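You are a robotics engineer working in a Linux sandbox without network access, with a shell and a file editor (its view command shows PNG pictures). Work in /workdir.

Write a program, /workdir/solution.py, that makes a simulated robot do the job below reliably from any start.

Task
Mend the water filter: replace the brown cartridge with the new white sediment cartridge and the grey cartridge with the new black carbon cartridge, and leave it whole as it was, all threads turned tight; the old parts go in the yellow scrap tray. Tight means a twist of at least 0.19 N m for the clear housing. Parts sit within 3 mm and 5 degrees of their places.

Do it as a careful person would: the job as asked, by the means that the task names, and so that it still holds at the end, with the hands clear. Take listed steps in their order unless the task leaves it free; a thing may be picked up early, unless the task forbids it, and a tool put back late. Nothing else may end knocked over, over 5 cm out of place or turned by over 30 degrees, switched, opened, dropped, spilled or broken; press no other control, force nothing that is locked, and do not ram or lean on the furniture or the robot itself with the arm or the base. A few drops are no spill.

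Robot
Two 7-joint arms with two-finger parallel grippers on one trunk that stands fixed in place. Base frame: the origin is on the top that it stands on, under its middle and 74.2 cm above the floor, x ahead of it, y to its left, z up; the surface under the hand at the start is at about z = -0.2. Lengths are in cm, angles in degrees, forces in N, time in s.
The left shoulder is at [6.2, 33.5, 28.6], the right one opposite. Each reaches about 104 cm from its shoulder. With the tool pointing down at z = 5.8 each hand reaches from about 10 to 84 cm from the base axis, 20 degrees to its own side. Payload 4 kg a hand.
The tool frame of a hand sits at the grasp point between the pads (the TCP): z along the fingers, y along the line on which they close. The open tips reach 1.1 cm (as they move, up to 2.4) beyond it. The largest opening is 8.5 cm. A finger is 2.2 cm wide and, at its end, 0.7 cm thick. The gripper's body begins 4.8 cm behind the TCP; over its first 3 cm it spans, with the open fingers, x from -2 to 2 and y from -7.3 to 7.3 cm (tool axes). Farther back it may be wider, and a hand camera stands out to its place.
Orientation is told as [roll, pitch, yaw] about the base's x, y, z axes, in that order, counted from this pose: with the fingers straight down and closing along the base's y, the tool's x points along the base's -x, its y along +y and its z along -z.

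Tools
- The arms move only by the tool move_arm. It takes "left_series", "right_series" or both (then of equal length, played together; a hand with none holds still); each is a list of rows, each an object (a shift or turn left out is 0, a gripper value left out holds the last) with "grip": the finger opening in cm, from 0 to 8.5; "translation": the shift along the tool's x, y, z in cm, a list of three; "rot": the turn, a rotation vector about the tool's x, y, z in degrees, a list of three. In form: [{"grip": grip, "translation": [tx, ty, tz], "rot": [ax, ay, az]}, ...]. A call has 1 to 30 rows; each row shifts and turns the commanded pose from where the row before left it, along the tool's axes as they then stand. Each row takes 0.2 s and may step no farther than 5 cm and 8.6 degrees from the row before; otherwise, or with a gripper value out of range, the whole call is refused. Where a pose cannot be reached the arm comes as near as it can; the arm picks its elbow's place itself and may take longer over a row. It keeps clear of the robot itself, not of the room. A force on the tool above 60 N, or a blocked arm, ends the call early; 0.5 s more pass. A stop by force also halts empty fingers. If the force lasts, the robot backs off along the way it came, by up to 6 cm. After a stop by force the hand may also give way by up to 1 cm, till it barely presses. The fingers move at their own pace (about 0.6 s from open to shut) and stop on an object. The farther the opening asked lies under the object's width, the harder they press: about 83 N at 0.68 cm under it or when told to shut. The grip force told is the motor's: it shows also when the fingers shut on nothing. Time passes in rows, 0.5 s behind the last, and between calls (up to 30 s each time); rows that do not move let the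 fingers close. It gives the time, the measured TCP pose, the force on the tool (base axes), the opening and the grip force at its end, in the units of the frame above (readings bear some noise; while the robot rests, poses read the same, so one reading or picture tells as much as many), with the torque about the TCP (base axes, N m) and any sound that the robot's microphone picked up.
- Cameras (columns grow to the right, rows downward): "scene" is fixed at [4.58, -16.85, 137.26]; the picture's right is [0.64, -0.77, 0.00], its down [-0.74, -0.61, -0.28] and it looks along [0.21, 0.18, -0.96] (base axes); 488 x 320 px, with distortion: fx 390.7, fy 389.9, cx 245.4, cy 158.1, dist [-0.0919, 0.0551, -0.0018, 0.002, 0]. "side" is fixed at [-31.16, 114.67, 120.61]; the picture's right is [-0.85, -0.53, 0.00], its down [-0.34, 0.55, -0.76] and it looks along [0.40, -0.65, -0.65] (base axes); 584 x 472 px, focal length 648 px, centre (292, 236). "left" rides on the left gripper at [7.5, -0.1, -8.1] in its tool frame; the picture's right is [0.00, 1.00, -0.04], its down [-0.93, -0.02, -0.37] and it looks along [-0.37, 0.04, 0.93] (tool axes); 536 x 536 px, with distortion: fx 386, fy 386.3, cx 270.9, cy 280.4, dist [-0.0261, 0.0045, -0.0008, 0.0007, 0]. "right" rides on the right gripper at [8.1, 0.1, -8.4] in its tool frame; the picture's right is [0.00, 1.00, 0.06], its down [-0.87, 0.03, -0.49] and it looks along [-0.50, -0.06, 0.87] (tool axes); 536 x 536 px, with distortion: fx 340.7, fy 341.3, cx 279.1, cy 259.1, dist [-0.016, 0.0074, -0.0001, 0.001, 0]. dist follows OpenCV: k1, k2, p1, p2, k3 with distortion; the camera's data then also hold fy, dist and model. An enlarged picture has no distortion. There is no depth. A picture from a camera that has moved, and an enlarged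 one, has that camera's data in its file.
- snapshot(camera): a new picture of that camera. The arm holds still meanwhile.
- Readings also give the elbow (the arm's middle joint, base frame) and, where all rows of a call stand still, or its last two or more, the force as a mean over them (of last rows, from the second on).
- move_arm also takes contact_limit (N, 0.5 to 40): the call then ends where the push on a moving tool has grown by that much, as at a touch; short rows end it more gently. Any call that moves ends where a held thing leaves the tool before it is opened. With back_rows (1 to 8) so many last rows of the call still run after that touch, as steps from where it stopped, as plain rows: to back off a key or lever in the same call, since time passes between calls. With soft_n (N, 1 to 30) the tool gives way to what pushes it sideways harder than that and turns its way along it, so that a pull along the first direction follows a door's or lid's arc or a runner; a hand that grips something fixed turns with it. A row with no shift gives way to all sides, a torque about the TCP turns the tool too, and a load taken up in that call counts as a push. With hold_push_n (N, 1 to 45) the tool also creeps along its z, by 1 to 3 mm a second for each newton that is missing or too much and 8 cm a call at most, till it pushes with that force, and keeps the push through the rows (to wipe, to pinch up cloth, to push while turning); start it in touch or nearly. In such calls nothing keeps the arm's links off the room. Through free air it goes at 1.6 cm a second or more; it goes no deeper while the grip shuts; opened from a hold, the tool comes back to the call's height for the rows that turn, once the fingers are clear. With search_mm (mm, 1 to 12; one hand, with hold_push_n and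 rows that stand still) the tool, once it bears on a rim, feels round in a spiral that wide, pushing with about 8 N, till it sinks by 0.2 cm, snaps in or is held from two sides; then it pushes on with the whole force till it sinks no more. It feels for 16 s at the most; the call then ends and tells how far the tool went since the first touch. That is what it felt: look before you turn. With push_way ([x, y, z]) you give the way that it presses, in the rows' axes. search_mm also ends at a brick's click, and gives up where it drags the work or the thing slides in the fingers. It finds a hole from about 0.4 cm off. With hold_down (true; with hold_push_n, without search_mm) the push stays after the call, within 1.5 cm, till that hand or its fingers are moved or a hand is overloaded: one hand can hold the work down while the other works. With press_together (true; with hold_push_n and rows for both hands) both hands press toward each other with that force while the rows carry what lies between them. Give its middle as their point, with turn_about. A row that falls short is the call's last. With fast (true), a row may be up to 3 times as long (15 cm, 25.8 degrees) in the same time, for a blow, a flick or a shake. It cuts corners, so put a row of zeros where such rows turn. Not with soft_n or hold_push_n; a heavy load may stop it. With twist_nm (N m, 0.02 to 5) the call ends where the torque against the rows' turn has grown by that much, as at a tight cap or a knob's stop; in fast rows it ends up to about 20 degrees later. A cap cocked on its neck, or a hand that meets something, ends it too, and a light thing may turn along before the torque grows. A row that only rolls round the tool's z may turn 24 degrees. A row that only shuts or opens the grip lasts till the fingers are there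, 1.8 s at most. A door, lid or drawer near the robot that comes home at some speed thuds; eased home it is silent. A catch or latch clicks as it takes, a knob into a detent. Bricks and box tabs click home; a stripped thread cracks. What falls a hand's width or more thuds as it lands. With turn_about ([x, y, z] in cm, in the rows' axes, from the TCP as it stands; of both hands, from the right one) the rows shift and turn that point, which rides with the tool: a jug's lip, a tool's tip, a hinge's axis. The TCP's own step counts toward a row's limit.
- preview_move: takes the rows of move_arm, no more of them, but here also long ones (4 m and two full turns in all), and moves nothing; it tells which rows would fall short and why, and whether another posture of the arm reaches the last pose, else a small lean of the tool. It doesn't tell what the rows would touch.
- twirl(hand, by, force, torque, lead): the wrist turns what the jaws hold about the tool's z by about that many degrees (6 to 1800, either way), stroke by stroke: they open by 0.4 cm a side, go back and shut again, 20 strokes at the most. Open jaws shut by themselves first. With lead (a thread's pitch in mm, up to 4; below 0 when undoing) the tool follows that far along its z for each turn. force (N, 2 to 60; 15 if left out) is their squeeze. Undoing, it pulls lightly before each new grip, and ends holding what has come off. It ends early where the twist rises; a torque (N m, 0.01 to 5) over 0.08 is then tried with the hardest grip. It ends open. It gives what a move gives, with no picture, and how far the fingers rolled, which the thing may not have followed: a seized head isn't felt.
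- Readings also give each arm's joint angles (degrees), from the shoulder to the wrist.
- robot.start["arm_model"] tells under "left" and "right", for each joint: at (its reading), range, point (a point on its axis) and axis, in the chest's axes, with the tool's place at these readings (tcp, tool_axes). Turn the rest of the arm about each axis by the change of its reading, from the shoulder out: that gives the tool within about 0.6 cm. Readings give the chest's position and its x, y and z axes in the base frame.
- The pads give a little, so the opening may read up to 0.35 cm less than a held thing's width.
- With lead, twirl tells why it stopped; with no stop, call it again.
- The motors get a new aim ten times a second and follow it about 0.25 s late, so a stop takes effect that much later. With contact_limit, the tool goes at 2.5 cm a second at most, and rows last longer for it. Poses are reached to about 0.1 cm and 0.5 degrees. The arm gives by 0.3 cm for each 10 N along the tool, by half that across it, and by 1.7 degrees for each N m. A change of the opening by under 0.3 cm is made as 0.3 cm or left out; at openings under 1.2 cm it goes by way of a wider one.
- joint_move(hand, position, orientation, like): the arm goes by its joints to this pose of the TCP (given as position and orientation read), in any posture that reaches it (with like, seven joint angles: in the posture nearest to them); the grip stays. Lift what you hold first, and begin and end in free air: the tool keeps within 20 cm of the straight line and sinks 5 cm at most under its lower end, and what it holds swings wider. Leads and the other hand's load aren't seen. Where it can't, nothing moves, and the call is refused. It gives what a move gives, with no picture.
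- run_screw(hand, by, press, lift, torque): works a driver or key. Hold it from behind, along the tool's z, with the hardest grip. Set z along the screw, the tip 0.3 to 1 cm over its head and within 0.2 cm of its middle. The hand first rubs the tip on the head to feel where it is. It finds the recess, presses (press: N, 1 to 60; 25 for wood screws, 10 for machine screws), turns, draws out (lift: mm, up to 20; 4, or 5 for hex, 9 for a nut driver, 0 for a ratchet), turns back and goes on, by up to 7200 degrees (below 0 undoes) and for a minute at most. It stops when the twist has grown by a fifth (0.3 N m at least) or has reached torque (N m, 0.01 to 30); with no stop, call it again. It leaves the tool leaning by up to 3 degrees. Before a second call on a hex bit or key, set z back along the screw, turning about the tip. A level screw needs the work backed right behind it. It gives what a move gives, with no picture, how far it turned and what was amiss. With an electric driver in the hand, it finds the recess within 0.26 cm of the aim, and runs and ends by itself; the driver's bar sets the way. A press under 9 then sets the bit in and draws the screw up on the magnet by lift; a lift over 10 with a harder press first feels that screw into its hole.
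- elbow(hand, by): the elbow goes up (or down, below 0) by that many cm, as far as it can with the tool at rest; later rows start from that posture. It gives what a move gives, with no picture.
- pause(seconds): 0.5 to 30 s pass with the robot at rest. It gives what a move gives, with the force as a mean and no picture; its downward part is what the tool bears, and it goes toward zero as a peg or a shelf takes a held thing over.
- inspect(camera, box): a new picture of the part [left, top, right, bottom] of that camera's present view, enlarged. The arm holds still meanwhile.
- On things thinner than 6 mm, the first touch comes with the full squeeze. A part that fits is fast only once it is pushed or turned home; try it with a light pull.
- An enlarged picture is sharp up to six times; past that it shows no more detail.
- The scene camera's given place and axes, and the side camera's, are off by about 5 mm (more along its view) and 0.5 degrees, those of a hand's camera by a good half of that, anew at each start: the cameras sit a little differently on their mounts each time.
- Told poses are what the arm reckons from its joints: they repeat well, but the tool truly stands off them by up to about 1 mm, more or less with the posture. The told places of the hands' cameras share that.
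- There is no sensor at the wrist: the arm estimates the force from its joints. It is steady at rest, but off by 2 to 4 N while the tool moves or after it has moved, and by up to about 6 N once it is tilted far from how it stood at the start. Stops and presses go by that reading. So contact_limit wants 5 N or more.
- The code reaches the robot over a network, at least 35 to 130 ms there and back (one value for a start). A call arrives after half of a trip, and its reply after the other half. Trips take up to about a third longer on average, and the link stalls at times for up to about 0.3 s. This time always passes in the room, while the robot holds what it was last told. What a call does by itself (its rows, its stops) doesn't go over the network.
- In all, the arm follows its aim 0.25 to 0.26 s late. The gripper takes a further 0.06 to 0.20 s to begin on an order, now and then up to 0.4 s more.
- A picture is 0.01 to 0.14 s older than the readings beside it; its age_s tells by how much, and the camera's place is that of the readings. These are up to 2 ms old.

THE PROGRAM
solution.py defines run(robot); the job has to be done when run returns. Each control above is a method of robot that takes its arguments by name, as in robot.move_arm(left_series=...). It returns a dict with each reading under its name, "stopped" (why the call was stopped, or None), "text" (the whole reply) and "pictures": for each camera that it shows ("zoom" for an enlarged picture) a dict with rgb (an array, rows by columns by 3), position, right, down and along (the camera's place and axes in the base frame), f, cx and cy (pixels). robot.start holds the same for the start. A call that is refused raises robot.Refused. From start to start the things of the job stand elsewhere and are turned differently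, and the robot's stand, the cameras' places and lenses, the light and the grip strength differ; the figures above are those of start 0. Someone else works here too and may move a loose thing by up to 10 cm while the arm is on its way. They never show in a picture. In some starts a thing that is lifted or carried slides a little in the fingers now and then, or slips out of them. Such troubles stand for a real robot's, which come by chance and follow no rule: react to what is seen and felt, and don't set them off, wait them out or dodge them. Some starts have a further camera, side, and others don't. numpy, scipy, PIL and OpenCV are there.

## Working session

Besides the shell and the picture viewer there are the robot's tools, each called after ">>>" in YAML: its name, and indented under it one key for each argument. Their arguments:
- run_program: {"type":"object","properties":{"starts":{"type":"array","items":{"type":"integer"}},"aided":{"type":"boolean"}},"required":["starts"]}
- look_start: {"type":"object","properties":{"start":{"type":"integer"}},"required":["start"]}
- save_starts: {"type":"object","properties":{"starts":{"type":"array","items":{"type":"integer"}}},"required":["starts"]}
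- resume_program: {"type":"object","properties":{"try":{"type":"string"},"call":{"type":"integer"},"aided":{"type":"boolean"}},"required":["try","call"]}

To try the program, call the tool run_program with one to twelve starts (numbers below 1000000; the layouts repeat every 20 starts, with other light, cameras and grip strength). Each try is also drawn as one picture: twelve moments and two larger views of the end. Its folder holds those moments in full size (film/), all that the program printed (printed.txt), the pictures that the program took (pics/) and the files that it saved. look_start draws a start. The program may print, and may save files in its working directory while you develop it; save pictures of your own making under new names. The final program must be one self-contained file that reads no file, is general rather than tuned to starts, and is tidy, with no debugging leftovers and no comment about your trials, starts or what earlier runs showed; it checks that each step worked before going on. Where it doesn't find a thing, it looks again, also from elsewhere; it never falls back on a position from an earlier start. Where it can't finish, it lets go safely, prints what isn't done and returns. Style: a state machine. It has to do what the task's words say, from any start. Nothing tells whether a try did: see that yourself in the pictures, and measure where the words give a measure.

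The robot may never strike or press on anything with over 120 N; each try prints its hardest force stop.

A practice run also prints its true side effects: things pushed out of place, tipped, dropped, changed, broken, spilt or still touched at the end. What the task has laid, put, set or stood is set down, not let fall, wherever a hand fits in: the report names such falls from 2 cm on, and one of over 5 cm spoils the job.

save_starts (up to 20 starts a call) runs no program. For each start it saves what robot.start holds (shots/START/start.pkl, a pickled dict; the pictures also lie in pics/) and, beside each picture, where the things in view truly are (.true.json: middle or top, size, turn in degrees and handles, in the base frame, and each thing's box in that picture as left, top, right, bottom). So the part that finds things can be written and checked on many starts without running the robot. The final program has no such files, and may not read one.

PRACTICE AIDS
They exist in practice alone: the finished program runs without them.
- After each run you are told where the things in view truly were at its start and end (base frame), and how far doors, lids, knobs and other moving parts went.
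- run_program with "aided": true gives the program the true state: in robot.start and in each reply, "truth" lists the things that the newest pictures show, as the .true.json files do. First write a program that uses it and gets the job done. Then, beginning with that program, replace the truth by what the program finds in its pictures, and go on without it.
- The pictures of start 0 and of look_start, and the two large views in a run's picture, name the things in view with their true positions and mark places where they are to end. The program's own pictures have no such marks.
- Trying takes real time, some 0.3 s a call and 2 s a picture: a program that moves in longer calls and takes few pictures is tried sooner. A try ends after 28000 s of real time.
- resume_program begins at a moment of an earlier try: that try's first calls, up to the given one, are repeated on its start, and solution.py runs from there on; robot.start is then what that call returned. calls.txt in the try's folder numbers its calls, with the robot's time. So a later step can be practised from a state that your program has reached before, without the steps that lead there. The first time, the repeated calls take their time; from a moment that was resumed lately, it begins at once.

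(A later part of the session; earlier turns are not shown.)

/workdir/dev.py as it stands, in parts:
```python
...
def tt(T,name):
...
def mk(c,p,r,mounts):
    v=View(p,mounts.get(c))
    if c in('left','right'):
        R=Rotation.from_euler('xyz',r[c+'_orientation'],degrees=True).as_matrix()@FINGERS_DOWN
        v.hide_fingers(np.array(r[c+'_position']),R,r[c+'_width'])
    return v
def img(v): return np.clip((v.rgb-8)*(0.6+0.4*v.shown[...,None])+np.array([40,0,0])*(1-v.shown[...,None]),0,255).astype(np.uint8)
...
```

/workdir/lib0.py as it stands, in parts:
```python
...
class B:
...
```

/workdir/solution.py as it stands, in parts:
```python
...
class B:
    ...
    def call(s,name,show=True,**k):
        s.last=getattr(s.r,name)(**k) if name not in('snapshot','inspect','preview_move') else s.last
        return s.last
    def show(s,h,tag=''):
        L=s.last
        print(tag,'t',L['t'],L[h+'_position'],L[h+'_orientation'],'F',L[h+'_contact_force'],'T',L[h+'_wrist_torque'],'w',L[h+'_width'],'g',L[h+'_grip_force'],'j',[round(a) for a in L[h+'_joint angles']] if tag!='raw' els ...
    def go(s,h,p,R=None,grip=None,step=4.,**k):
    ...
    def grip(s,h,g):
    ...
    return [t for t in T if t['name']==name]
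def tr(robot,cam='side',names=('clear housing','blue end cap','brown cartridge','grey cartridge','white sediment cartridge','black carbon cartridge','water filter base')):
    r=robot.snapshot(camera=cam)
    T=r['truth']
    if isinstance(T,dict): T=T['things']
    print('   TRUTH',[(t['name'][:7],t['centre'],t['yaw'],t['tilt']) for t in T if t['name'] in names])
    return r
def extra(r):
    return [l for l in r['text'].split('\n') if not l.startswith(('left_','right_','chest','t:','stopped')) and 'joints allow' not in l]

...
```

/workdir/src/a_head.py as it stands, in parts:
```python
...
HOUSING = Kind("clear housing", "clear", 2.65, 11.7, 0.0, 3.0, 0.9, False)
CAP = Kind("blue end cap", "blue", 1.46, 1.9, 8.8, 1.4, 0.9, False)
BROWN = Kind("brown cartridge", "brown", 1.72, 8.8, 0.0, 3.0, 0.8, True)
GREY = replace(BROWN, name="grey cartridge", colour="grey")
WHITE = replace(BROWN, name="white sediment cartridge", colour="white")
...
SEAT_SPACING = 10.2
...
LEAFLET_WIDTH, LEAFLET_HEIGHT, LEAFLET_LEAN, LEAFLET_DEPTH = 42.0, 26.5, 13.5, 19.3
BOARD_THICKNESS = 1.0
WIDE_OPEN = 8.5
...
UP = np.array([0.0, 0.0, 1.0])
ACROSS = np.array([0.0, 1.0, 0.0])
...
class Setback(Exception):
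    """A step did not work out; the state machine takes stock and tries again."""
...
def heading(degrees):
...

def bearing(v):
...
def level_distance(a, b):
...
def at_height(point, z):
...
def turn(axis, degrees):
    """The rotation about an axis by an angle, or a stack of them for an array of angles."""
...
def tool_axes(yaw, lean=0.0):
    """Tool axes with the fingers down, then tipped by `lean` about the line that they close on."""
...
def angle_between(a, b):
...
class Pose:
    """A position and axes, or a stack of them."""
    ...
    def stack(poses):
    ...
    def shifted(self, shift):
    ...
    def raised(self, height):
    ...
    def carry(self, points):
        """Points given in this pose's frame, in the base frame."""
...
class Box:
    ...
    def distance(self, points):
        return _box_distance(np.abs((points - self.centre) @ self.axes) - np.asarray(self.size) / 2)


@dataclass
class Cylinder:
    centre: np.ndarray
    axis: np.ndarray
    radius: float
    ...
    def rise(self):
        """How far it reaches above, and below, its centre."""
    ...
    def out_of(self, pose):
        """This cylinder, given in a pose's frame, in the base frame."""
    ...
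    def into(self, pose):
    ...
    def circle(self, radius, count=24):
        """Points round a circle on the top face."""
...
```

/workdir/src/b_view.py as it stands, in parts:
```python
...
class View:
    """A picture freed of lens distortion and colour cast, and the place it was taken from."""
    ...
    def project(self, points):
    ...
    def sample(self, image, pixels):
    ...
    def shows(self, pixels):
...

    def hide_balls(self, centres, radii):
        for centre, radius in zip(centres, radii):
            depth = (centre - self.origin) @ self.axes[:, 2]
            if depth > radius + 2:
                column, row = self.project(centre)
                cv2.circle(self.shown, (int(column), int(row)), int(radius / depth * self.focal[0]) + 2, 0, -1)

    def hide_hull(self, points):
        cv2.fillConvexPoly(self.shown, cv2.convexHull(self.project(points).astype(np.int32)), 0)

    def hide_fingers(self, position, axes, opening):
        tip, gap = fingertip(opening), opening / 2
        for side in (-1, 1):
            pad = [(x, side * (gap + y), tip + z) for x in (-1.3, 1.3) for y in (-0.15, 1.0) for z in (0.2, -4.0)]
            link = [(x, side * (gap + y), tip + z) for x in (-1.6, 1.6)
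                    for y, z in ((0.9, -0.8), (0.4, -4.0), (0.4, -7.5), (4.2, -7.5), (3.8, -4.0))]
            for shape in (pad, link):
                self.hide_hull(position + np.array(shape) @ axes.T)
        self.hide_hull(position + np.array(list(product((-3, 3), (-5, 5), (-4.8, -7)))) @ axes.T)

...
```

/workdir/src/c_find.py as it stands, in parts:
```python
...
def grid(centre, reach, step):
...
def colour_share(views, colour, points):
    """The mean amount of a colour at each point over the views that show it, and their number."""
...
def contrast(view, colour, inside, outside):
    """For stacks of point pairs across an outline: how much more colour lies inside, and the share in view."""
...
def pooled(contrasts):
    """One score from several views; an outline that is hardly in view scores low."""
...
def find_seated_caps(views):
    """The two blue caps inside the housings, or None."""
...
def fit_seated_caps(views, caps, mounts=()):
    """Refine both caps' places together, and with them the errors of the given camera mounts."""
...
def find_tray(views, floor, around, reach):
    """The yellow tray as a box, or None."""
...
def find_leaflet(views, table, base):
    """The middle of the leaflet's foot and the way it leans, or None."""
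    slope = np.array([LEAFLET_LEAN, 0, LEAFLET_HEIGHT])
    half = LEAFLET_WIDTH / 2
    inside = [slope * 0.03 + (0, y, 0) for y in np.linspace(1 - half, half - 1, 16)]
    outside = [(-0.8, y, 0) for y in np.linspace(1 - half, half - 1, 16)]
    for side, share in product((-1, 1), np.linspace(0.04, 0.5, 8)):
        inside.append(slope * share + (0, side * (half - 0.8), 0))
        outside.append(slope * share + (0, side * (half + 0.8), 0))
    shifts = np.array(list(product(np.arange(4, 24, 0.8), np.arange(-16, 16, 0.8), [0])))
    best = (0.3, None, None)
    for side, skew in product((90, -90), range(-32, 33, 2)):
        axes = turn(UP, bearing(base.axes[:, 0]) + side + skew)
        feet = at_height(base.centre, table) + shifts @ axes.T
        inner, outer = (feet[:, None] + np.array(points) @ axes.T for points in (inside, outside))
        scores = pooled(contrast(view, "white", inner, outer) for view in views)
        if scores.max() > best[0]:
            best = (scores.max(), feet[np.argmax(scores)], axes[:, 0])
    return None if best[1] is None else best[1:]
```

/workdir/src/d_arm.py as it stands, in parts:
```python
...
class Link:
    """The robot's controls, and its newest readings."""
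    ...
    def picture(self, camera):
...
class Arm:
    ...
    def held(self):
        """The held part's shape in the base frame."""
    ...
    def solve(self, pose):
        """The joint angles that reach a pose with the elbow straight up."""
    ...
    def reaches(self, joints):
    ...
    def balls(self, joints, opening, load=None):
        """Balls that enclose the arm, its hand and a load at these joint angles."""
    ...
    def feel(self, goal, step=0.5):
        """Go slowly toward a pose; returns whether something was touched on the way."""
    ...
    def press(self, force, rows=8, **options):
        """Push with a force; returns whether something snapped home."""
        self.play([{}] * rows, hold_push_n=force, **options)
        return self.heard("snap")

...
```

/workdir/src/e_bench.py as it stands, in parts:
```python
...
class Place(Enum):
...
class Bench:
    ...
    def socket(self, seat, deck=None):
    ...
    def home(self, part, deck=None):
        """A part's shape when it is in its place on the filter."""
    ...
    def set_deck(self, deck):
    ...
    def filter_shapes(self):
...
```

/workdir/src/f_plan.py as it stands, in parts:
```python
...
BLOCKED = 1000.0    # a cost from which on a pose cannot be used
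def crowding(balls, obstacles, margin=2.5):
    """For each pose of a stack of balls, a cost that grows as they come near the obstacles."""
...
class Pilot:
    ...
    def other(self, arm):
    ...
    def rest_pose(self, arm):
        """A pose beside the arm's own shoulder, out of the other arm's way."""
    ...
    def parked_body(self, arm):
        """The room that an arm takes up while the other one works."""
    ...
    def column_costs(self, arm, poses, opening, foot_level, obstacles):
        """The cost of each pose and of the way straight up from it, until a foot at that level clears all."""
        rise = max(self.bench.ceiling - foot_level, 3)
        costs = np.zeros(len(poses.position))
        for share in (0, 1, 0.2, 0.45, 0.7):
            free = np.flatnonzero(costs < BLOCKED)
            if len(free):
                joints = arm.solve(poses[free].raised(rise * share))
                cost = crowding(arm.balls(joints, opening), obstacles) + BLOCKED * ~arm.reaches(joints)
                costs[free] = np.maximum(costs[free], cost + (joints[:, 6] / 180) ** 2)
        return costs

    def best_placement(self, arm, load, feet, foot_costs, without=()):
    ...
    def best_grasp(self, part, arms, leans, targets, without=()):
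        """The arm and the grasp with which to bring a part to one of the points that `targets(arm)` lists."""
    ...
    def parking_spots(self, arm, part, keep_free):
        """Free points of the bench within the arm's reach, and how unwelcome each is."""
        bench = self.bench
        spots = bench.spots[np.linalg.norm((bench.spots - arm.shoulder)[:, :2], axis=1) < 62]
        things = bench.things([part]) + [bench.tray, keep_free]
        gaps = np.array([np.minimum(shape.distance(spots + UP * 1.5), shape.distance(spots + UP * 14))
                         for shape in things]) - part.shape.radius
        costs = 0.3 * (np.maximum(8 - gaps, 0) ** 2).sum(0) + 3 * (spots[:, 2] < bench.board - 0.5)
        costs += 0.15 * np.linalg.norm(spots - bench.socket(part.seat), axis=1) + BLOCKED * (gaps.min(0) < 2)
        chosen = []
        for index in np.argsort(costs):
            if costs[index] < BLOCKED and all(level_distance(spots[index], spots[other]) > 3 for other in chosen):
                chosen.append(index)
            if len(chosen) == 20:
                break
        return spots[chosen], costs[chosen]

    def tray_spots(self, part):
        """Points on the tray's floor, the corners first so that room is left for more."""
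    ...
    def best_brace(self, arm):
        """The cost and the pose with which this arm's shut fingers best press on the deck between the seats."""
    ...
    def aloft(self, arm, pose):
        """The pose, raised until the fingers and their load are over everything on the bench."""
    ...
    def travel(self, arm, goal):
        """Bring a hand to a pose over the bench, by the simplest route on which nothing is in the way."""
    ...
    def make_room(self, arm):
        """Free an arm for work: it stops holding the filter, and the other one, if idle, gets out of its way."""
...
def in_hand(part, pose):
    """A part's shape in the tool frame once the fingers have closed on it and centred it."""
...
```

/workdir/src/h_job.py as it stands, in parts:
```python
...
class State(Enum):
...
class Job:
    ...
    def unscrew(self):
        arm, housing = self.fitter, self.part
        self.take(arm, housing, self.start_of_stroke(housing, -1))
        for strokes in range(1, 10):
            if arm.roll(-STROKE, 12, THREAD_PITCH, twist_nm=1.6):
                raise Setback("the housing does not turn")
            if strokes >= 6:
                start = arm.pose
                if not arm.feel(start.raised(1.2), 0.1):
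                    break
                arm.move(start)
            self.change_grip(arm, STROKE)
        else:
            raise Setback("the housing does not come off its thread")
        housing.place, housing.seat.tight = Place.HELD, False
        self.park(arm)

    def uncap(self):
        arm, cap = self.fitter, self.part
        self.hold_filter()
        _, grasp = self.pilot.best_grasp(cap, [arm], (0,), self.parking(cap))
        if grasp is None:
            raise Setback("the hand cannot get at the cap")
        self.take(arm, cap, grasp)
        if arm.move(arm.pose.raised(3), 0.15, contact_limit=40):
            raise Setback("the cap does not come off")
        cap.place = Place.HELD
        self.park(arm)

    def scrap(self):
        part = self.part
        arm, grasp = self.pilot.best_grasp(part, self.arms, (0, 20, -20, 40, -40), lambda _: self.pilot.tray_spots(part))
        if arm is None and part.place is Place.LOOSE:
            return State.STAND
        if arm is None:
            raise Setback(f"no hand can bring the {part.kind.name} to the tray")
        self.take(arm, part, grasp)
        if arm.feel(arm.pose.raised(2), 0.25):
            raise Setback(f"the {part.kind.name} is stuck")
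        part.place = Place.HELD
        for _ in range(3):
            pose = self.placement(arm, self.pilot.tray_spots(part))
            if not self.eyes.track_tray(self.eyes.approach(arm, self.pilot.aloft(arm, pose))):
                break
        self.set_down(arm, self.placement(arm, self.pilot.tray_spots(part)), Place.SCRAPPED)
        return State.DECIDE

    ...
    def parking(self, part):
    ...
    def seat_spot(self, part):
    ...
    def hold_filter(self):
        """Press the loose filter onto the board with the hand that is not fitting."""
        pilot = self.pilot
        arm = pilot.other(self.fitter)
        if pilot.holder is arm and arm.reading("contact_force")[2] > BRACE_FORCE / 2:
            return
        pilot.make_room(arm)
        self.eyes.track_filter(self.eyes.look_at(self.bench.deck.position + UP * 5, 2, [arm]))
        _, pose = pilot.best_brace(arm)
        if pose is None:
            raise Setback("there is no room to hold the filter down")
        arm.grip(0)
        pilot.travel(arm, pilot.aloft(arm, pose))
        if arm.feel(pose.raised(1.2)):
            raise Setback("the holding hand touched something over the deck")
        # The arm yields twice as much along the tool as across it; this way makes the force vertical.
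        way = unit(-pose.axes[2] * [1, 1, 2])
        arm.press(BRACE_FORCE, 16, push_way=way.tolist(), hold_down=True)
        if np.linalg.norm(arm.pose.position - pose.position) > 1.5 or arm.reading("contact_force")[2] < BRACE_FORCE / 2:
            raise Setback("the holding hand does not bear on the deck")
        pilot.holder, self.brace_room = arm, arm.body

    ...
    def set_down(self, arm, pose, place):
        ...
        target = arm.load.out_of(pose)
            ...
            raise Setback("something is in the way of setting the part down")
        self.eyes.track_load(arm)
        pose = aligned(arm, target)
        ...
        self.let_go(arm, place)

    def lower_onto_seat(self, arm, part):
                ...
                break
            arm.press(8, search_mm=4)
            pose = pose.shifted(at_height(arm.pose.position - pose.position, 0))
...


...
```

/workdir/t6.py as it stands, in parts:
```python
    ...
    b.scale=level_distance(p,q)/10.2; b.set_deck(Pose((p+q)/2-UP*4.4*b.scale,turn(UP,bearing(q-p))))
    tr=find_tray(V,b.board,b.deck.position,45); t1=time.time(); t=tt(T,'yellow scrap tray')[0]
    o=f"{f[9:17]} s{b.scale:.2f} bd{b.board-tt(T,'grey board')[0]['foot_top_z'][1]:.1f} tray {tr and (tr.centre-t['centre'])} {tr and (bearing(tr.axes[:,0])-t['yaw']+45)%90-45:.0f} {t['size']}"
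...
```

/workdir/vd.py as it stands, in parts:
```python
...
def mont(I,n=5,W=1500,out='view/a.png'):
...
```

```bash
cd /workdir && python3 - <<'E'
s=open('src/b_view.py').read()
s=s.replace('''    def hide_balls(self, centres, radii):
        for centre, radius in zip(centres, radii):''','''    def hide_balls(self, balls):
        for centre, radius in zip(balls.centres, balls.radii):''')
s=s.replace('''        cv2.fillConvexPoly(self.shown, cv2.convexHull(self.project(points).astype(np.int32)), 0)
''','''        if np.all((points - self.origin) @ self.axes[:, 2] > -3):
            pixels = np.clip(self.project(points), -3e4, 3e4).astype(np.int32)
            cv2.fillConvexPoly(self.shown, cv2.convexHull(pixels), 0)

    def without(self, shapes, grown=0.2):
        """This view with some things blotted out."""
        view = copy(self)
        view.shown = self.shown.copy()
        for shape in shapes:
            view.hide_hull(shape.outline(self.origin, grown))
        return view
''')
s=s.replace("def hide_fingers(self, position, axes, opening):","def hide_fingers(self, pose, opening):")
s=s.replace("self.hide_hull(position + np.array(shape) @ axes.T)","self.hide_hull(pose.carry(shape))")
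s=s.replace("self.hide_hull(position + np.array(list(product((-3, 3), (-5, 5), (-4.8, -7)))) @ axes.T)","self.hide_hull(pose.carry(list(product((-3, 3), (-5, 5), (-4.8, -7)))))")
open('src/b_view.py','w').write(s)
s=open('src/a_head.py').read()
s=s.replace('''np.asarray(self.size) / 2)
''','''np.asarray(self.size) / 2)

    def outline(self, _eye, grown=0.0):
        """The corners, which enclose its silhouette from anywhere."""
        corners = np.array(list(product((-1, 1), repeat=3))) * (np.asarray(self.size) / 2 + grown)
        return Pose(self.centre, self.axes).carry(corners)
''')
open('src/a_head.py','w').write(s)
s=open('src/c_find.py').read()
s=s.replace('''    return None if best[1] is None else best[1:]
''','''    if best[1] is None:
        return None
    foot, axes = best[1:]
    sheet = axes @ turn(ACROSS, np.degrees(np.arctan2(LEAFLET_LEAN, LEAFLET_HEIGHT)))
    return [Box(foot + axes @ slope / 2 + sheet[:, 0], sheet, (3, LEAFLET_WIDTH + 1, np.linalg.norm(slope) + 1)),
            Box(foot + axes[:, 0] * (LEAFLET_DEPTH + 20), axes, (40, 300, 300))]


def find_clear_ground(views, deck, board):
    """Points of the board, and of the table beside it, with plain ground all round them."""
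    reach = 36
    points = grid(at_height(deck.position, board - BOARD_THICKNESS / 2), reach, 1.0)
    pixels = [view.project(points) for view in views]
    logs = np.array([view.sample(view.log, place) for view, place in zip(views, pixels)])
    hidden = ~np.array([view.shows(place) for view, place in zip(views, pixels)])
    tints = np.ma.array(logs - 0.8 * logs.mean(-1, keepdims=True), mask=np.repeat(hidden[..., None], 3, -1))
    tints = np.ma.median(tints, 0).filled(9)
    off_base = np.linalg.norm(points - deck.position, axis=1)
    on_board = np.linalg.norm(tints - np.median(tints[(off_base < 20) & (np.ptp(tints, axis=1) < 0.2) & (tints[:, 0] < 9)], 0), axis=1) < 0.16
    on_table = np.linalg.norm(tints - np.median(tints[~on_board & (tints[:, 0] < 9)], 0), axis=1) < 0.2
    disc = cv2.getStructuringElement(cv2.MORPH_ELLIPSE, (9, 9))
    spots = []
    for ground, level in ((on_board, board), (on_table & ~on_board, board - BOARD_THICKNESS)):
        clear = cv2.erode(ground.reshape(2 * reach + 1, -1).astype(np.uint8), disc, borderValue=0).ravel() > 0
        spots.append(points[clear & (points[:, 0] > 15)] * [1, 1, 0] + UP * level)
    return np.concatenate(spots)
''').replace("feet[np.argmax(scores)], axes[:, 0])","feet[np.argmax(scores)], axes)").replace('''"""The middle of the leaflet's foot and the way it leans, or None."""''','''"""The leaning leaflet and the wall behind it as boxes, or None."""''')
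open('src/c_find.py','w').write(s)
s=open('dev.py').read()
s=s.replace("v.hide_fingers(np.array(r[c+'_position']),R,r[c+'_width'])","v.pose=Pose(np.array(r[c+'_position']),R); v.hide_fingers(v.pose,r[c+'_width'])")
open('dev.py','w').write(s)
E
cat > src/g_eyes.py <<'E'
# ---------------------------------------------------------------- looking

class Eyes:
    """Takes pictures and keeps the bench's record true to them."""

    def __init__(self, link, bench, pilot):
        self.link, self.bench, self.pilot = link, bench, pilot
        self.sweeps = 0

    def view(self, arm):
        view = View(self.link.picture(arm.side), arm.mount)
        view.hide_fingers(arm.pose, arm.opening)
        view.hide_balls(self.pilot.other(arm).body)
        return view

    def view_past_load(self, arm):
        return self.view(arm).without([arm.held] if arm.part else [], 0.4)

    def overview(self):
        view = View(self.link.picture("scene"))
        for arm in self.pilot.arms:
            view.hide_balls(arm.body)
        return view

    def sweep(self):
        """Pictures all round from both hands, high over the bench; each sweep is made from elsewhere."""
        ahead, aside = ((31, 18), (41, 22), (26, 26))[self.sweeps % 3]
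        self.sweeps += 1
        pilot, views = self.pilot, []
        for arm in sorted(pilot.arms, key=lambda arm: abs(arm.pose.position[1])):
            poses = [Pose(np.array([ahead, aside * arm.sign, 37.0]), tool_axes(yaw * arm.sign)) for yaw in (20, 110, 200, 290)]
            for pose in poses[::1 if arm.joints[6] > 0 else -1]:
                pilot.travel(arm, pose)
                views.append(self.view(arm))
        return views

    def look_at(self, target, count, arms=None):
        """Pictures of a point from several sides, by whichever of these arms gets at it best."""
        pilot = self.pilot
        leans = np.repeat([0, 20, -20, 40, -40], 18)
        axes = tool_axes(np.tile(np.arange(0, 360, 20), 5), leans)
        distance = (target[2] - self.bench.ceiling - 4) / axes[:, 2, 2]
        poses = Pose(target - axes[..., 2] * distance[:, None], axes)
        options = []
        for arm in arms or pilot.arms:
            joints = arm.solve(poses)
            obstacles = pilot.obstacles() + [pilot.parked_body(pilot.other(arm))]
            costs = crowding(arm.balls(joints, WIDE_OPEN), obstacles) + BLOCKED * ~arm.reaches(joints) + 0.1 * np.abs(leans)
            options.append((np.sort(costs)[:12].mean() + level_distance(arm.pose.position, target) / 20, arm, joints, costs))
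        _, arm, joints, costs = min(options, key=lambda option: option[0])
        pilot.make_room(arm)
        pilot.rise(arm)
        arm.grip(WIDE_OPEN)
        cameras, views = poses.carry([(8, 0, -8)])[:, 0], []
        while len(views) < count and costs.min() < BLOCKED:
            best = int(np.argmin(costs + np.abs(joints - arm.joints).max(1) / 40))
            pilot.travel(arm, poses[best])
            views.append(self.view(arm))
            costs = costs + 2 * np.maximum(13 - np.linalg.norm(cameras - cameras[best], axis=1), 0)
        if not views:
            raise Setback("no camera can be brought near enough")
        return views

    def approach(self, arm, pose):
        """Bring the hand to a pose over its work; returns a picture from the way there and one from the pose."""
        pilot = self.pilot
        high = pilot.aloft(arm, pose)
        angles = np.array([-120, -100, -70, -40, 0, 40, 70, 100, 120])
        turned = Pose.stack([high.turned(turn(UP, angle), high.position) for angle in angles])
        joints = arm.solve(turned)
        costs = crowding(arm.balls(joints, arm.opening, arm.load), pilot.obstacles() + [pilot.other(arm).body])
        costs += BLOCKED * (~arm.reaches(joints) | (np.abs(joints[:, 6] - arm.solve(high)[6]) > 170))
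        costs += np.abs(np.abs(angles) - 110) / 10 + np.abs(joints[:, 6] - arm.joints[6]) / 100
        pilot.travel(arm, turned[int(np.argmin(costs))])
        first = self.view_past_load(arm)
        pilot.travel(arm, high)
        if high.position[2] > pose.position[2] + 0.3 and arm.feel(pose):
            raise Setback("the hand touched something on its way down")
        return [first, self.view_past_load(arm)]

    def survey(self):
        """Find the filter, calibrate the hands' cameras on it, and find all else round it."""
        bench, pilot = self.bench, self.pilot
        bench.deck, bench.fixtures = None, [Cylinder(np.array([-2.0, 1.0, 20.0]), UP, 5.5, 40)]
        views = self.sweep()
        caps = find_seated_caps(views)
        if caps is None:
            raise Setback("the filter is not in sight")
        self.place_filter(caps, views)
        leaflet = find_leaflet(views, bench.table, bench.filter_shapes()[0])
        if leaflet is None and self.sweeps < 3:
            raise Setback("the leaflet is not in sight")
        bench.fixtures += leaflet or []
        near = []
        for arm in pilot.arms:
            near += self.look_at((caps[0].centre + caps[1].centre) / 2, 5, [arm])
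        caps, support = fit_seated_caps(near + views, caps, [arm.mount for arm in pilot.arms])
        if support < 0.5:
            raise Setback("the filter is not clearly seen")
        self.place_filter(caps, near + views)
        views.append(self.overview())
        bench.tray = find_tray(views, bench.board, bench.deck.position, 50)
        if bench.tray is None:
            raise Setback("the scrap tray is not in sight")
        for seat in bench.seats:
            self.search(seat.new, views)
        things = [part.shape for part in bench.parts] + bench.filter_shapes() + [bench.tray] + (leaflet or [])[:1]
        bench.spots = find_clear_ground([view.without(things) for view in views + near], bench.deck, bench.board)

    def place_filter(self, caps, views):
        """Set the filter's pose from its two caps; the browner cartridge tells which end is which."""
        bench = self.bench
        first, second = sorted((cap.centre for cap in caps),
                               key=lambda centre: -colour_share(views, "brown", centre - np.outer(range(3, 8), UP))[0].mean())
        bench.scale = level_distance(first, second) / SEAT_SPACING
        depth = (CAP.seat_level + CAP.height / 2) * bench.scale
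        bench.set_deck(Pose((first + second) / 2 - UP * depth, turn(UP, bearing(second - first))))


E
cat > src/z_debug.py <<'E'


# ================================================================ DEBUG TAIL (development only)
import pickle, time, traceback
np.set_printoptions(precision=2, suppress=True, linewidth=200)
LOG = open('log.txt', 'w'); REC = []; DBG = {'n': 0, 'truth': None, 'job': None}
def log(*a):
    print(*a, file=LOG); LOG.flush()
def T(name):
    t = DBG['truth']
    if isinstance(t, dict): t = t['things']
    return [x for x in t or [] if x['name'] == name]
_call = Link.call
def call(self, control, **k):
    try: r = _call(self, control, **k)
    except Setback as e:
        log('REFUSED', control, k, e); raise
    DBG['n'] += 1
    if control == 'snapshot':
        if 'truth' in r: DBG['truth'] = r['truth']
        DBG['pic'] = DBG['n']; DBG['cam'] = k['camera']
        log(DBG['n'], 'snapshot', k['camera']); return r
    h = k.get('hand') or ('left' if 'left_series' in k else 'right')
    ex = [l for l in r['text'].split('\n') if not l.startswith(('left_', 'right_', 'chest', 't:', 'stopped')) and 'joints allow' not in l]
    log(DBG['n'], f"t{r['t']:.0f}", control[:5], h[0], len(k.get(h + '_series', [])), {a[:9]: v for a, v in k.items() if a in ('contact_limit', 'hold_push_n', 'twist_nm', 'search_mm')} or '',
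        r[h + '_position'], r[h + '_orientation'], 'F', r[h + '_contact_force'], 'Tz', r[h + '_wrist_torque'][2], 'w', r[h + '_width'], 'g', round(r[h + '_grip_force']),
        'j3', round(r[h + '_joint angles'][2]), 'j7', round(r[h + '_joint angles'][6]), r['stopped'] or '', ex or '')
    return r
Link.call = call
_vinit = View.__init__
def vinit(self, *a):
    _vinit(self, *a)
    self.meta = dict(n=DBG['pic'], cam=DBG['cam'], truth=DBG['truth'],
                     reading={k: v for k, v in DBG['job'].eyes.link.readings.items() if k.startswith(('left_', 'right_'))})
    DBG.setdefault('views', []).append(self.meta)
View.__init__ = vinit
def state():
    j = DBG['job']; b = j.bench
    d = lambda s: None if s is None else dict(s.__dict__)
    return dict(parts=[(p.place.name, d(p.shape)) for p in b.parts], deck=d(b.deck), scale=b.scale, tray=d(b.tray), fixtures=[d(f) for f in b.fixtures], spots=b.spots,
                mounts={a.side: a.mount.copy() for a in j.arms}, loads={a.side: (b.parts.index(a.part), d(a.load)) for a in j.arms if a.part})
def record(what, views, **k):
    REC.append(dict(what=what, views=[v.meta for v in views], state=state(), **k))
def true_shape(part, near=None):
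    c = T(part.kind.name)
    if not c: return None
    b = DBG['job'].bench
    if near is None and part.shape is not None: near = part.shape.centre
    if part.place is Place.LOST:
        twins = [p.shape.centre for p in b.parts if p is not part and p.kind is part.kind]
        c = [t for t in c if all(np.linalg.norm(t['centre'] - x) > 2 for x in twins)]
        if not c: return None
    t = c[0] if near is None else min(c, key=lambda t: np.linalg.norm(t['centre'] - near))
    axis = UP if t['tilt'] < 45 else -UP if t['tilt'] > 135 else heading(t['yaw'] + 90)
    s = Cylinder(np.array(t['centre'], float), axis, part.kind.radius * b.scale, part.kind.height * b.scale); s.tilt = t['tilt']
    return s
def true_deck():
    t = T('water filter base')
    if not t or 'base' not in DBG: return None
    axes = turn(UP, t[0]['yaw'] + DBG['base'][1])
    return Pose(t[0]['centre'] + axes @ DBG['base'][0], axes)
def wrap(name):
    real = getattr(Eyes, name, None)
    def outer(f):
        setattr(Eyes, name, lambda self, *a: f(self, (lambda: real(self, *a)) if real and name not in USE_TRUTH else None, *a))
    return outer
@wrap('track_filter')
def _(self, real, views):
    record('filter', views); d = true_deck(); b = self.bench; old = b.deck
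    if real: real()
    elif d:
        seated = [(p, true_shape(p)) for p in b.parts if p.place is Place.SEATED and p.kind is not HOUSING]
        err = [s.centre - b.home(p, d).centre for p, s in seated if s]
        b.set_deck(d.shifted(np.mean(err, 0) * [1, 1, 0]) if err else d)
    log('  SEE filter moved', b.deck.position - old.position, 'ERR', d and [b.socket(s) - b.socket(s, d) for s in b.seats])
@wrap('track')
def _(self, real, part, views):
    record('track', views, part=self.bench.parts.index(part)); s = true_shape(part); old = part.shape
    log('  TRUE', part.kind.name, s and (s.centre, s.tilt, 'off', s.centre - old.centre))
    if real: real()
    elif s:
        if s.axis @ old.axis < -0.5 and not s.upright: s.axis = -s.axis
        part.shape = s
    log('  SEE', part.kind.name, 'moved', part.shape.centre - old.centre, 'ERR', s and part.shape.centre - s.centre)
@wrap('track_load')
def _(self, real, arm):
    before = state(); old = arm.load
    if real:
        try: real()
        finally: REC.append(dict(what='load', views=DBG['views'][-1:], state=before))
    else: record('load', [self.view(arm)])
    s = true_shape(arm.part, arm.held.centre)
    log('  SEE load', arm.part.kind.name, 'moved', arm.load.centre - old.centre, round(angle_between(arm.load.axis, old.axis), 1), 'ERR', s and arm.load.centre - s.into(arm.pose).centre, 'tilt', s and s.tilt)
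    if not real and s: arm.load = replace(arm.load, centre=s.into(arm.pose).centre * [1, 0, 1])
@wrap('track_tray')
def _(self, real, views):
    record('tray', views); t = T('yellow scrap tray'); b = self.bench; old = b.tray
    if real: moved = real()
    else:
        if t: b.tray = Box(np.array(t[0]['centre']), turn(UP, t[0]['yaw']), np.array(t[0]['size']))
        moved = level_distance(old.centre, b.tray.centre) > 2
    log('  SEE tray moved', b.tray.centre - old.centre, 'ERR', t and (b.tray.centre - t[0]['centre'], np.array(b.tray.size), t[0]['size']))
    return moved
@wrap('search')
def _(self, real, part, views=None):
    record('search', views or [], part=self.bench.parts.index(part))
    if real: real()
    else:
        if part.shape is not None:
            record('lost', self.look_at(at_height(part.shape.centre, self.bench.board), 3), part=self.bench.parts.index(part))
        for cam in ('scene', 'side', 'left', 'right'):
            s = true_shape(part)
            if s: break
            self.link.picture(cam)
        if not s: raise Setback('not in truth')
        part.shape, part.place = s, Place.LOOSE
    s = true_shape(part)
    log('  SEE search', part.kind.name, part.shape.centre, part.shape.axis, 'TRUE', s and (s.centre, s.tilt))
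_step = Job.step
def step(self, st):
    if st is not State.DECIDE: log('==', st.name, self.part and (self.part.kind.name, self.part.seat.side), 'fitter', self.fitter and self.fitter.side, 'real', round(time.time() - DBG['t0']), 'cpu', round(time.process_time()))
    return _step(self, st)
Job.step = step
_sinit = Setback.__init__
def sinit(self, *a):
    _sinit(self, *a); log('SETBACK', *a)
Setback.__init__ = sinit
def run(robot):
    DBG['t0'] = time.time(); DBG['truth'] = robot.start.get('truth'); DBG['truth0'] = DBG['truth']
    if DBG['truth'] and T('water filter base') and T('brown cartridge') and T('grey cartridge'):
        p, q = (np.array(T(n)[0]['centre']) for n in ('brown cartridge', 'grey cartridge')); t = T('water filter base')[0]
        deck = at_height((p + q) / 2, p[2] - 4.4 * level_distance(p, q) / 10.2)
        DBG['base'] = ((deck - t['centre']) @ turn(UP, bearing(q - p)), bearing(q - p) - t['yaw'])
    DBG['job'] = job = Job(robot)
    try: job.run()
    except Exception: log(traceback.format_exc()); print(traceback.format_exc()[-900:])
    finally:
        pickle.dump(dict(rec=REC, views=DBG.get('views'), truth0=DBG['truth0'], end=state()), open('rec.pkl', 'wb'))
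        print('real', round(time.time() - DBG['t0']), 'calls', DBG['n'])
E
cat > build.sh <<'E'
#!/bin/bash
# ./build.sh            -> final solution.py ;  ./build.sh dbg [names using truth]
cd /workdir; cat src/[a-y]_*.py > solution.py
if [ "$1" = dbg ]; then shift; echo "USE_TRUTH = '$*'.split()" >> solution.py; cat src/z_debug.py >> solution.py; [ -f extra.py ] && cat extra.py >> solution.py; fi
python3 -m py_compile solution.py && wc -l solution.py
E
chmod +x build.sh; ./build.sh dbg
cat > t7.py <<'E'
exec(open('dev.py').read())
class R:
    start=pickle.load(open('shots/0/start.pkl','rb'))
I=[]
for f in sorted(glob.glob('runs/01[23]*/data.pkl')):
    D=pickle.load(open(f,'rb')); M={'left':np.zeros(6),'right':np.zeros(6)}; t0=time.time()
    V=[mk(*a,M) for a in D['survey']]; C=[mk(*a,M) for a in D['cal_left']+D['cal_right']]
    T=D['truth']; J=Job(R); b=J.bench; P=J.pilot
    J.eyes.place_filter(find_seated_caps(V),V)
    assert level_distance(b.socket(b.seats[0]),tt(T,'brown cartridge')[0]['centre'])<1.5
    b.tray=find_tray(V,b.board,b.deck.position,45)
    L=find_leaflet(V,b.table,b.filter_shapes()[0]); b.fixtures=[Cylinder(np.array([-2.0, 1.0, 20.0]), UP, 5.5, 40)]+L
    for s in b.seats:
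        t=tt(T,s.new.kind.name)[0]; s.new.place=Place.LOOSE; s.new.shape=Cylinder(np.array(t['centre']),heading(t['yaw']+90) if t['tilt'] else UP,1.72*b.scale,8.8*b.scale)
    things=[p.shape for p in b.parts]+b.filter_shapes()+[b.tray]+L[:1]
    b.spots=find_clear_ground([v.without(things) for v in V+C],b.deck,b.board); t1=time.time()
    o=[P.best_brace(a) for a in J.arms]; t2=time.time()
    k=int(np.argmin([c for c,p in o])); H=J.arms[k]; J.fitter=P.other(H); J.brace_room=H.balls(H.solve(o[k][1]),0)
    out=f"{f[9:17]} brace {[round(c) for c,p in o]} {H.solve(o[k][1]).round()} rest {[P.rest_pose(a).position[:2].round() for a in J.arms]} spots {len(b.spots)}"
    im=cv2.resize(img(V[8]),None,fx=2,fy=2)
    for p in b.spots: cv2.circle(im,tuple((2*V[8].project(p)).astype(int).tolist()),1,(0,255,0) if p[2]>b.board-.5 else (255,0,0),-1)
    for part in [s.housing for s in b.seats]+[s.cap for s in b.seats]:
        arm,g=P.best_grasp(part,[J.fitter],(0,),J.parking(part)); load=in_hand(part,g)
        c,pose=P.best_placement(arm,load,*J.parking(part)(arm),[part]); part.shape=load.out_of(pose); part.place=Place.LOOSE; out+=f' {c:.0f}'
        cv2.circle(im,tuple((2*V[8].project(part.shape.foot)).astype(int).tolist()),int(part.shape.radius*5.5),(0,0,255),2)
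    for s in b.seats:
        arm,g=P.best_grasp(s.old,J.arms,(0,20,-20,40,-40),lambda _:P.tray_spots(s.old)); load=in_hand(s.old,g)
        c,pose=P.best_placement(arm,load,*P.tray_spots(s.old),[s.old]); s.old.shape=load.out_of(pose); s.old.place=Place.SCRAPPED; out+=f' T{arm.side[0]}{c:.0f}/{angle_between(-UP,g.axes[:,2]):.0f}'
        part=s.new
        if not part.shape.upright:
            arm,g=P.best_grasp(part,J.arms,(0,30,-30,45,-45,60,-60),J.parking(part)); load=in_hand(part,g)
            c,pose=P.best_placement(arm,load,*J.parking(part)(arm),[part]); part.shape=load.out_of(pose); out+=f' STAND{arm.side[0]}{c:.0f}/{angle_between(-UP,g.axes[:,2]):.0f}'
        arm,g=P.best_grasp(part,J.arms,(0,),lambda _:J.seat_spot(part),s.parts); out+=f' F{arm and arm.side[0]}'
    print(out,round(t2-t1,1),round(time.time()-t2,1))
    c=(2*V[8].project(b.deck.position)).astype(int); I.append(im[max(c[1]-268,0):,max(c[0]-300,0):][:536,:536])
mont(I,5,1800)
E
python3 t7.py
```

```text
1678 solution.py
start10/ brace [1000, 17] [  15.   47.    0.  119. -104.   45.   52.] rest [array([29., 25.]), array([ 20., -53.])] spots 1138 9 14 10 17 Tr0/20 Fr Tr0/20 FNone 0.4 1.4
start4/d brace [12, 12] [ 77.  39.   0. 133. 121.  37. -59.] rest [array([20., 53.]), array([ 20., -53.])] spots 435 5 12 9 16 Tl0/0 Fl Tl0/0 Fl 0.4 1.0Traceback (most recent call last):
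  File "/workdir/t7.py", line 31, in <module>
    arm,g=P.best_grasp(part,J.arms,(0,30,-30,45,-45,60,-60),J.parking(part)); load=in_hand(part,g)
                                                                                   ~~~~~~~^^^^^^^^
  File "/workdir/src/f_plan.py", line 216, in in_hand
    load = part.shape.into(pose)
  File "/workdir/src/a_head.py", line 194, in into
    return replace(self, centre=(self.centre - pose.position) @ pose.axes, axis=self.axis @ pose.axes)
                                               ^^^^^^^^^^^^^
AttributeError: 'NoneType' object has no attribute 'position'
```

View /workdir/view/a.png

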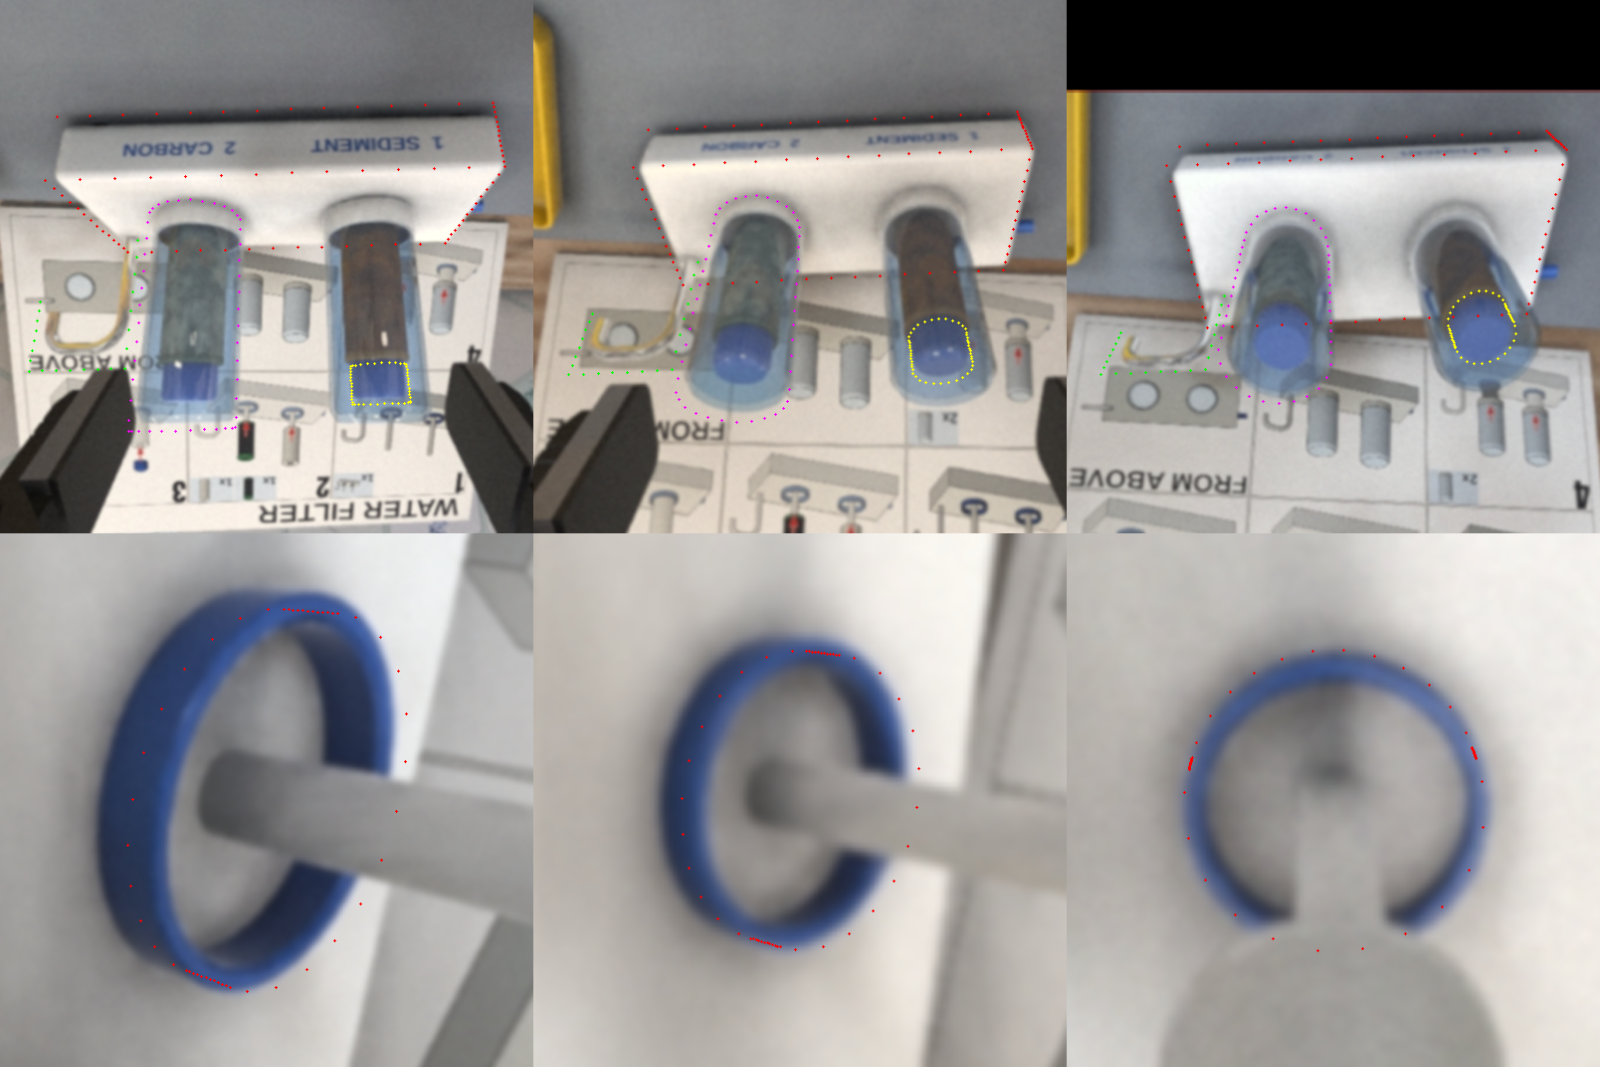

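```bash
cd /workdir && cat >> dev.py <<'E'
def why(J,arm,poses,opening,obst,rises=(0,),top=3):
    for r in rises:
        q=arm.solve(poses.raised(r)); B=arm.balls(q,opening)
        G=np.array([(s.distance(B.centres)-B.radii) for s in obst]); m=G.min((0,2))-10*~arm.reaches(q)
        for i in np.argsort(-m)[:top]:
            o,k=np.unravel_index(np.argmin(G[:,i]),G[:,i].shape)
            print('   ',arm.side,'rise',r,q[i].round(),arm.reaches(q[i]),'gap %.2f'%G[o,i,k],type(obst[o]).__name__,getattr(obst[o],'centre',''),'ball',k)
E
sed -e "s#runs/01\[23\]\*#runs/012_start[71]*#" -e "s#^        part=s.new#        part=s.new\n        if s.side==1:\n            for a in J.arms:\n                for l in ((0,) if part.shape.upright else (30,45,60)): print(l); why(J,a,grasps(part,l),open_width(part.shape),P.obstacles([part],part.shape.centre[2]-part.shape.rise)+[P.parked_body(P.other(a))],(0,18),1)\n            break#" t7.py > t7b.py; python3 t7b.py
```

```text
0
    left rise 0 [ 51.  20.   0. 135.   0.  25. 129.] True gap 0.19 Box [54.79 54.55 -0.01] ball 30
    left rise 18 [ 51.  -2.  -0. 116.   0.  66. 129.] True gap -0.71 Box [54.79 54.55 -0.01] ball 29
0
    right rise 0 [ 69.  37.   0.  98.  -0.  45. 123.] True gap -0.44 Balls  ball 24
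    right rise 18 [ 69.  25.   0.  82.  -0.  73. 111.] True gap 1.64 Balls  ball 19
start10/ brace [1000, 17] [  15.   47.    0.  119. -104.   45.   52.] rest [array([29., 25.]), array([ 20., -53.])] spots 1138 9 14 10 17 Tr0/20 Fr Tr0/20 0.5 1.5
30
    left rise 0 [ 22.  65.   0. 138. 166.  82.  -6.] True gap -3.40 Box [ -0.    -0.   -50.57] ball 22
    left rise 18 [ 22.  27.   0. 141. 161.  48.   5.] False gap 3.37 Cylinder [44.4  15.    6.38] ball 22
45
    left rise 0 [ 20.  50.   0. 133. 167.  48.  -1.] True gap -0.58 Cylinder [44.4  15.    6.38] ball 19
    left rise 18 [ 20.  18.   0. 128. 137.  14.  32.] True gap 5.66 Box [58.87 -7.25 12.5 ] ball 9
60
    left rise 0 [ 17.  42.   0. 121. 157.  14.  13.] True gap -0.46 Cylinder [44.4  15.    6.38] ball 17
    left rise 18 [ 17.  19.   0. 112.  17.  20. 154.] True gap 5.55 Box [58.87 -7.25 12.5 ] ball 9
30
    right rise 0 [67. 73.  0. 66. 80. 57. 49.] True gap -3.40 Box [ -0.    -0.   -50.57] ball 22
    right rise 18 [67. 55.  0. 67. 71. 61. 67.] True gap 3.37 Cylinder [44.4  15.    6.38] ball 22
45
    right rise 0 [63. 67.  0. 63. 61. 49. 70.] True gap -0.58 Cylinder [44.4  15.    6.38] ball 19
    right rise 18 [63. 53.  0. 59. 50. 60. 89.] True gap 5.66 Box [58.87 -7.25 12.5 ] ball 9
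60
    right rise 0 [57. 66.  0. 55. 35. 50. 96.] True gap -0.46 Cylinder [44.4  15.    6.38] ball 17
    right rise 18 [ 57.  55.   0.  44.  29.  69. 109.] True gap 5.55 Box [58.87 -7.25 12.5 ] ball 9
start7/d brace [13, 13] [ 82.  56.   0.  90.  51.  68. 105.] rest [array([20., 53.]), array([ 20., -53.])] spots 608 3 4 8 11 Tr0/0 Fr Tl0/0 0.5 1.7
```

```bash
cd /workdir && python3 - <<'E'
s=open('src/c_find.py').read()
s=s.replace('''            Box(foot + axes[:, 0] * (LEAFLET_DEPTH + 20), axes, (40, 300, 300))]
''','''            find_wall(views, foot + axes[:, 0] * LEAFLET_DEPTH, axes)]


def find_wall(views, point, axes):
    """The wall as a box: where the wooden top ends, near this point and about square to these axes."""
    run = np.outer(np.r_[-70:-25:3, 26:71:3], ACROSS)
    best = (0.4, point, axes)
    for skew in range(-16, 17, 2):
        turned = turn(UP, skew) @ axes
        points = point + np.outer(np.arange(0, 12, 0.5), turned[:, 0])
        near, far = (points[:, None] + (run + (x, 0, 0)) @ turned.T for x in (-1.2, 1.2))
        scores = pooled(contrast(view, "brown", near, far) for view in views)
        if scores.max() > best[0]:
            best = (scores.max(), points[np.argmax(scores)], turned)
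    return Box(best[1] + best[2][:, 0] * 19, best[2], (40, 300, 300))
''')
open('src/c_find.py','w').write(s)
s=open('src/f_plan.py').read()
s=s.replace('''        costs = np.zeros(len(poses.position))
        for share in (0, 1, 0.2, 0.45, 0.7):
            free = np.flatnonzero(costs < BLOCKED)
            if len(free):
                joints = arm.solve(poses[free].raised(rise * share))
                cost = crowding(arm.balls(joints, opening), obstacles) + BLOCKED * ~arm.reaches(joints)
                costs[free] = np.maximum(costs[free], cost + (joints[:, 6] / 180) ** 2)
        return costs
''','''        column = np.array([arm.solve(poses.raised(rise * share)) for share in (0, 0.2, 0.45, 0.7, 1)])
        costs = BLOCKED * ~arm.reaches(column).all(0)
        for joints in column:
            free = costs < BLOCKED
            if free.any():
                costs[free] = np.maximum(costs[free], crowding(arm.balls(joints[free], opening), obstacles))
        return costs + (np.ptp(column[..., 4:], axis=0).max(-1) / 50) ** 3 + (column[0, :, 6] / 150) ** 4
''')
s=s.replace('''        costs = 0.3 * (np.maximum(8 - gaps, 0) ** 2).sum(0) + 3 * (spots[:, 2] < bench.board - 0.5)
''','''        margins = np.array([[20 if isinstance(shape, Cylinder) and shape.axis[2] < 0.9 else 8] for shape in things])
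        costs = 0.3 * (np.maximum(margins - gaps, 0) ** 2).sum(0) + 3 * (spots[:, 2] < bench.board - 0.5)
''')
open('src/f_plan.py','w').write(s)
s=open('t7.py').read()
a=s.index("        if not part.shape.upright:"); b=s.index("        arm,g=P.best_grasp(part,J.arms,(0,),")
blk=s[a:b]; s=s[:a]+s[b:]
s=s.replace("    for part in [s.housing","    for part in [s.new for s in b.seats]:\n"+blk+"    for part in [s.housing")
s=s.replace("    c=(2*V[8]","    for y in range(-70,70,2): cv2.circle(im,tuple((2*V[8].project(L[1].centre+L[1].axes@[-20,y,0])).astype(int).tolist()),2,(255,0,255),-1)\n    c=(2*V[8]")
open('t7.py','w').write(s)
E
python3 t7.py
```

```text
Traceback (most recent call last):
  File "/workdir/t7.py", line 18, in <module>
    k=int(np.argmin([c for c,p in o])); H=J.arms[k]; J.fitter=P.other(H); J.brace_room=H.balls(H.solve(o[k][1]),0)
                                                                                               ~~~~~~~^^^^^^^^^
  File "/workdir/src/d_arm.py", line 77, in solve
    x, y, z = np.moveaxis(pose.position - hand * pose.axes[..., 2] - self.shoulder, -1, 0)
                          ^^^^^^^^^^^^^
AttributeError: 'NoneType' object has no attribute 'position'
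```

```bash
cd /workdir && cat > t8.py <<'E'
exec(open('dev.py').read())
class R:
    start=pickle.load(open('shots/0/start.pkl','rb'))
I=[]
for f in sorted(glob.glob('runs/01[23]*/data.pkl')):
    D=pickle.load(open(f,'rb')); M={}
    V=[mk(*a,M) for a in D['survey']]; T=D['truth']; J=Job(R); b=J.bench
    J.eyes.place_filter(find_seated_caps(V),V)
    L=find_leaflet(V,b.table,b.filter_shapes()[0]); L2=find_leaflet(V[:8],b.table,b.filter_shapes()[0])
    print(f[9:17],[t['yaw'] for n in('grey board','water filter leaflet') for t in tt(T,n)],[(round(bearing(l[1].axes[:,0])-90),round(l[1].distance(np.zeros(3)),1)) for l in (L,L2)])
    im=cv2.resize(img(V[8]),None,fx=2,fy=2)
    for y in range(-70,70,2): cv2.circle(im,tuple((2*V[8].project(L[1].centre+L[1].axes@[-20,y,0])).astype(int).tolist()),2,(255,0,255),-1)
    I.append(im[:,150:790])
mont(I[:3],3,1500)
E
python3 t8.py
```

```text
start10/ [-7.0, -8.0] [(-7, np.float64(39.7)), (-9, np.float64(41.8))]
start4/d [-90.0, -90.0] [(-91, np.float64(68.5)), (-91, np.float64(65.8))]
start7/d [-97.0, -99.0] [(-96, np.float64(72.0)), (-98, np.float64(70.0))]
start9/d [-90.0, -91.0] [(-90, np.float64(70.9)), (-92, np.float64(67.0))]
start100 [-94.0, -94.0] [(-94, np.float64(67.0)), (-94, np.float64(64.8))]
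start101 [-93.0, -92.0] [(-93, np.float64(66.1)), (-93, np.float64(65.6))]
start102 [-86.0, -86.0] [(-85, np.float64(70.0)), (-85, np.float64(68.5))]
start105 [-92.0, -92.0] [(-93, np.float64(66.3)), (-91, np.float64(62.0))]
start106 [-96.0, -97.0] [(-96, np.float64(72.1)), (-96, np.float64(69.1))]
start111 [-91.0, -92.0] [(-92, np.float64(69.8)), (-92, np.float64(67.8))]
start114 [-86.0, -88.0] [(-89, np.float64(62.8)), (-87, np.float64(65.0))]
start115 [-87.0, -87.0] [(-87, np.float64(72.7)), (-87, np.float64(72.2))]
start116 [-95.0, -93.0] [(-94, np.float64(70.1)), (-94, np.float64(67.6))]
start130 [-7.0, -8.0] [(-7, np.float64(42.0)), (-7, np.float64(39.5))]
```

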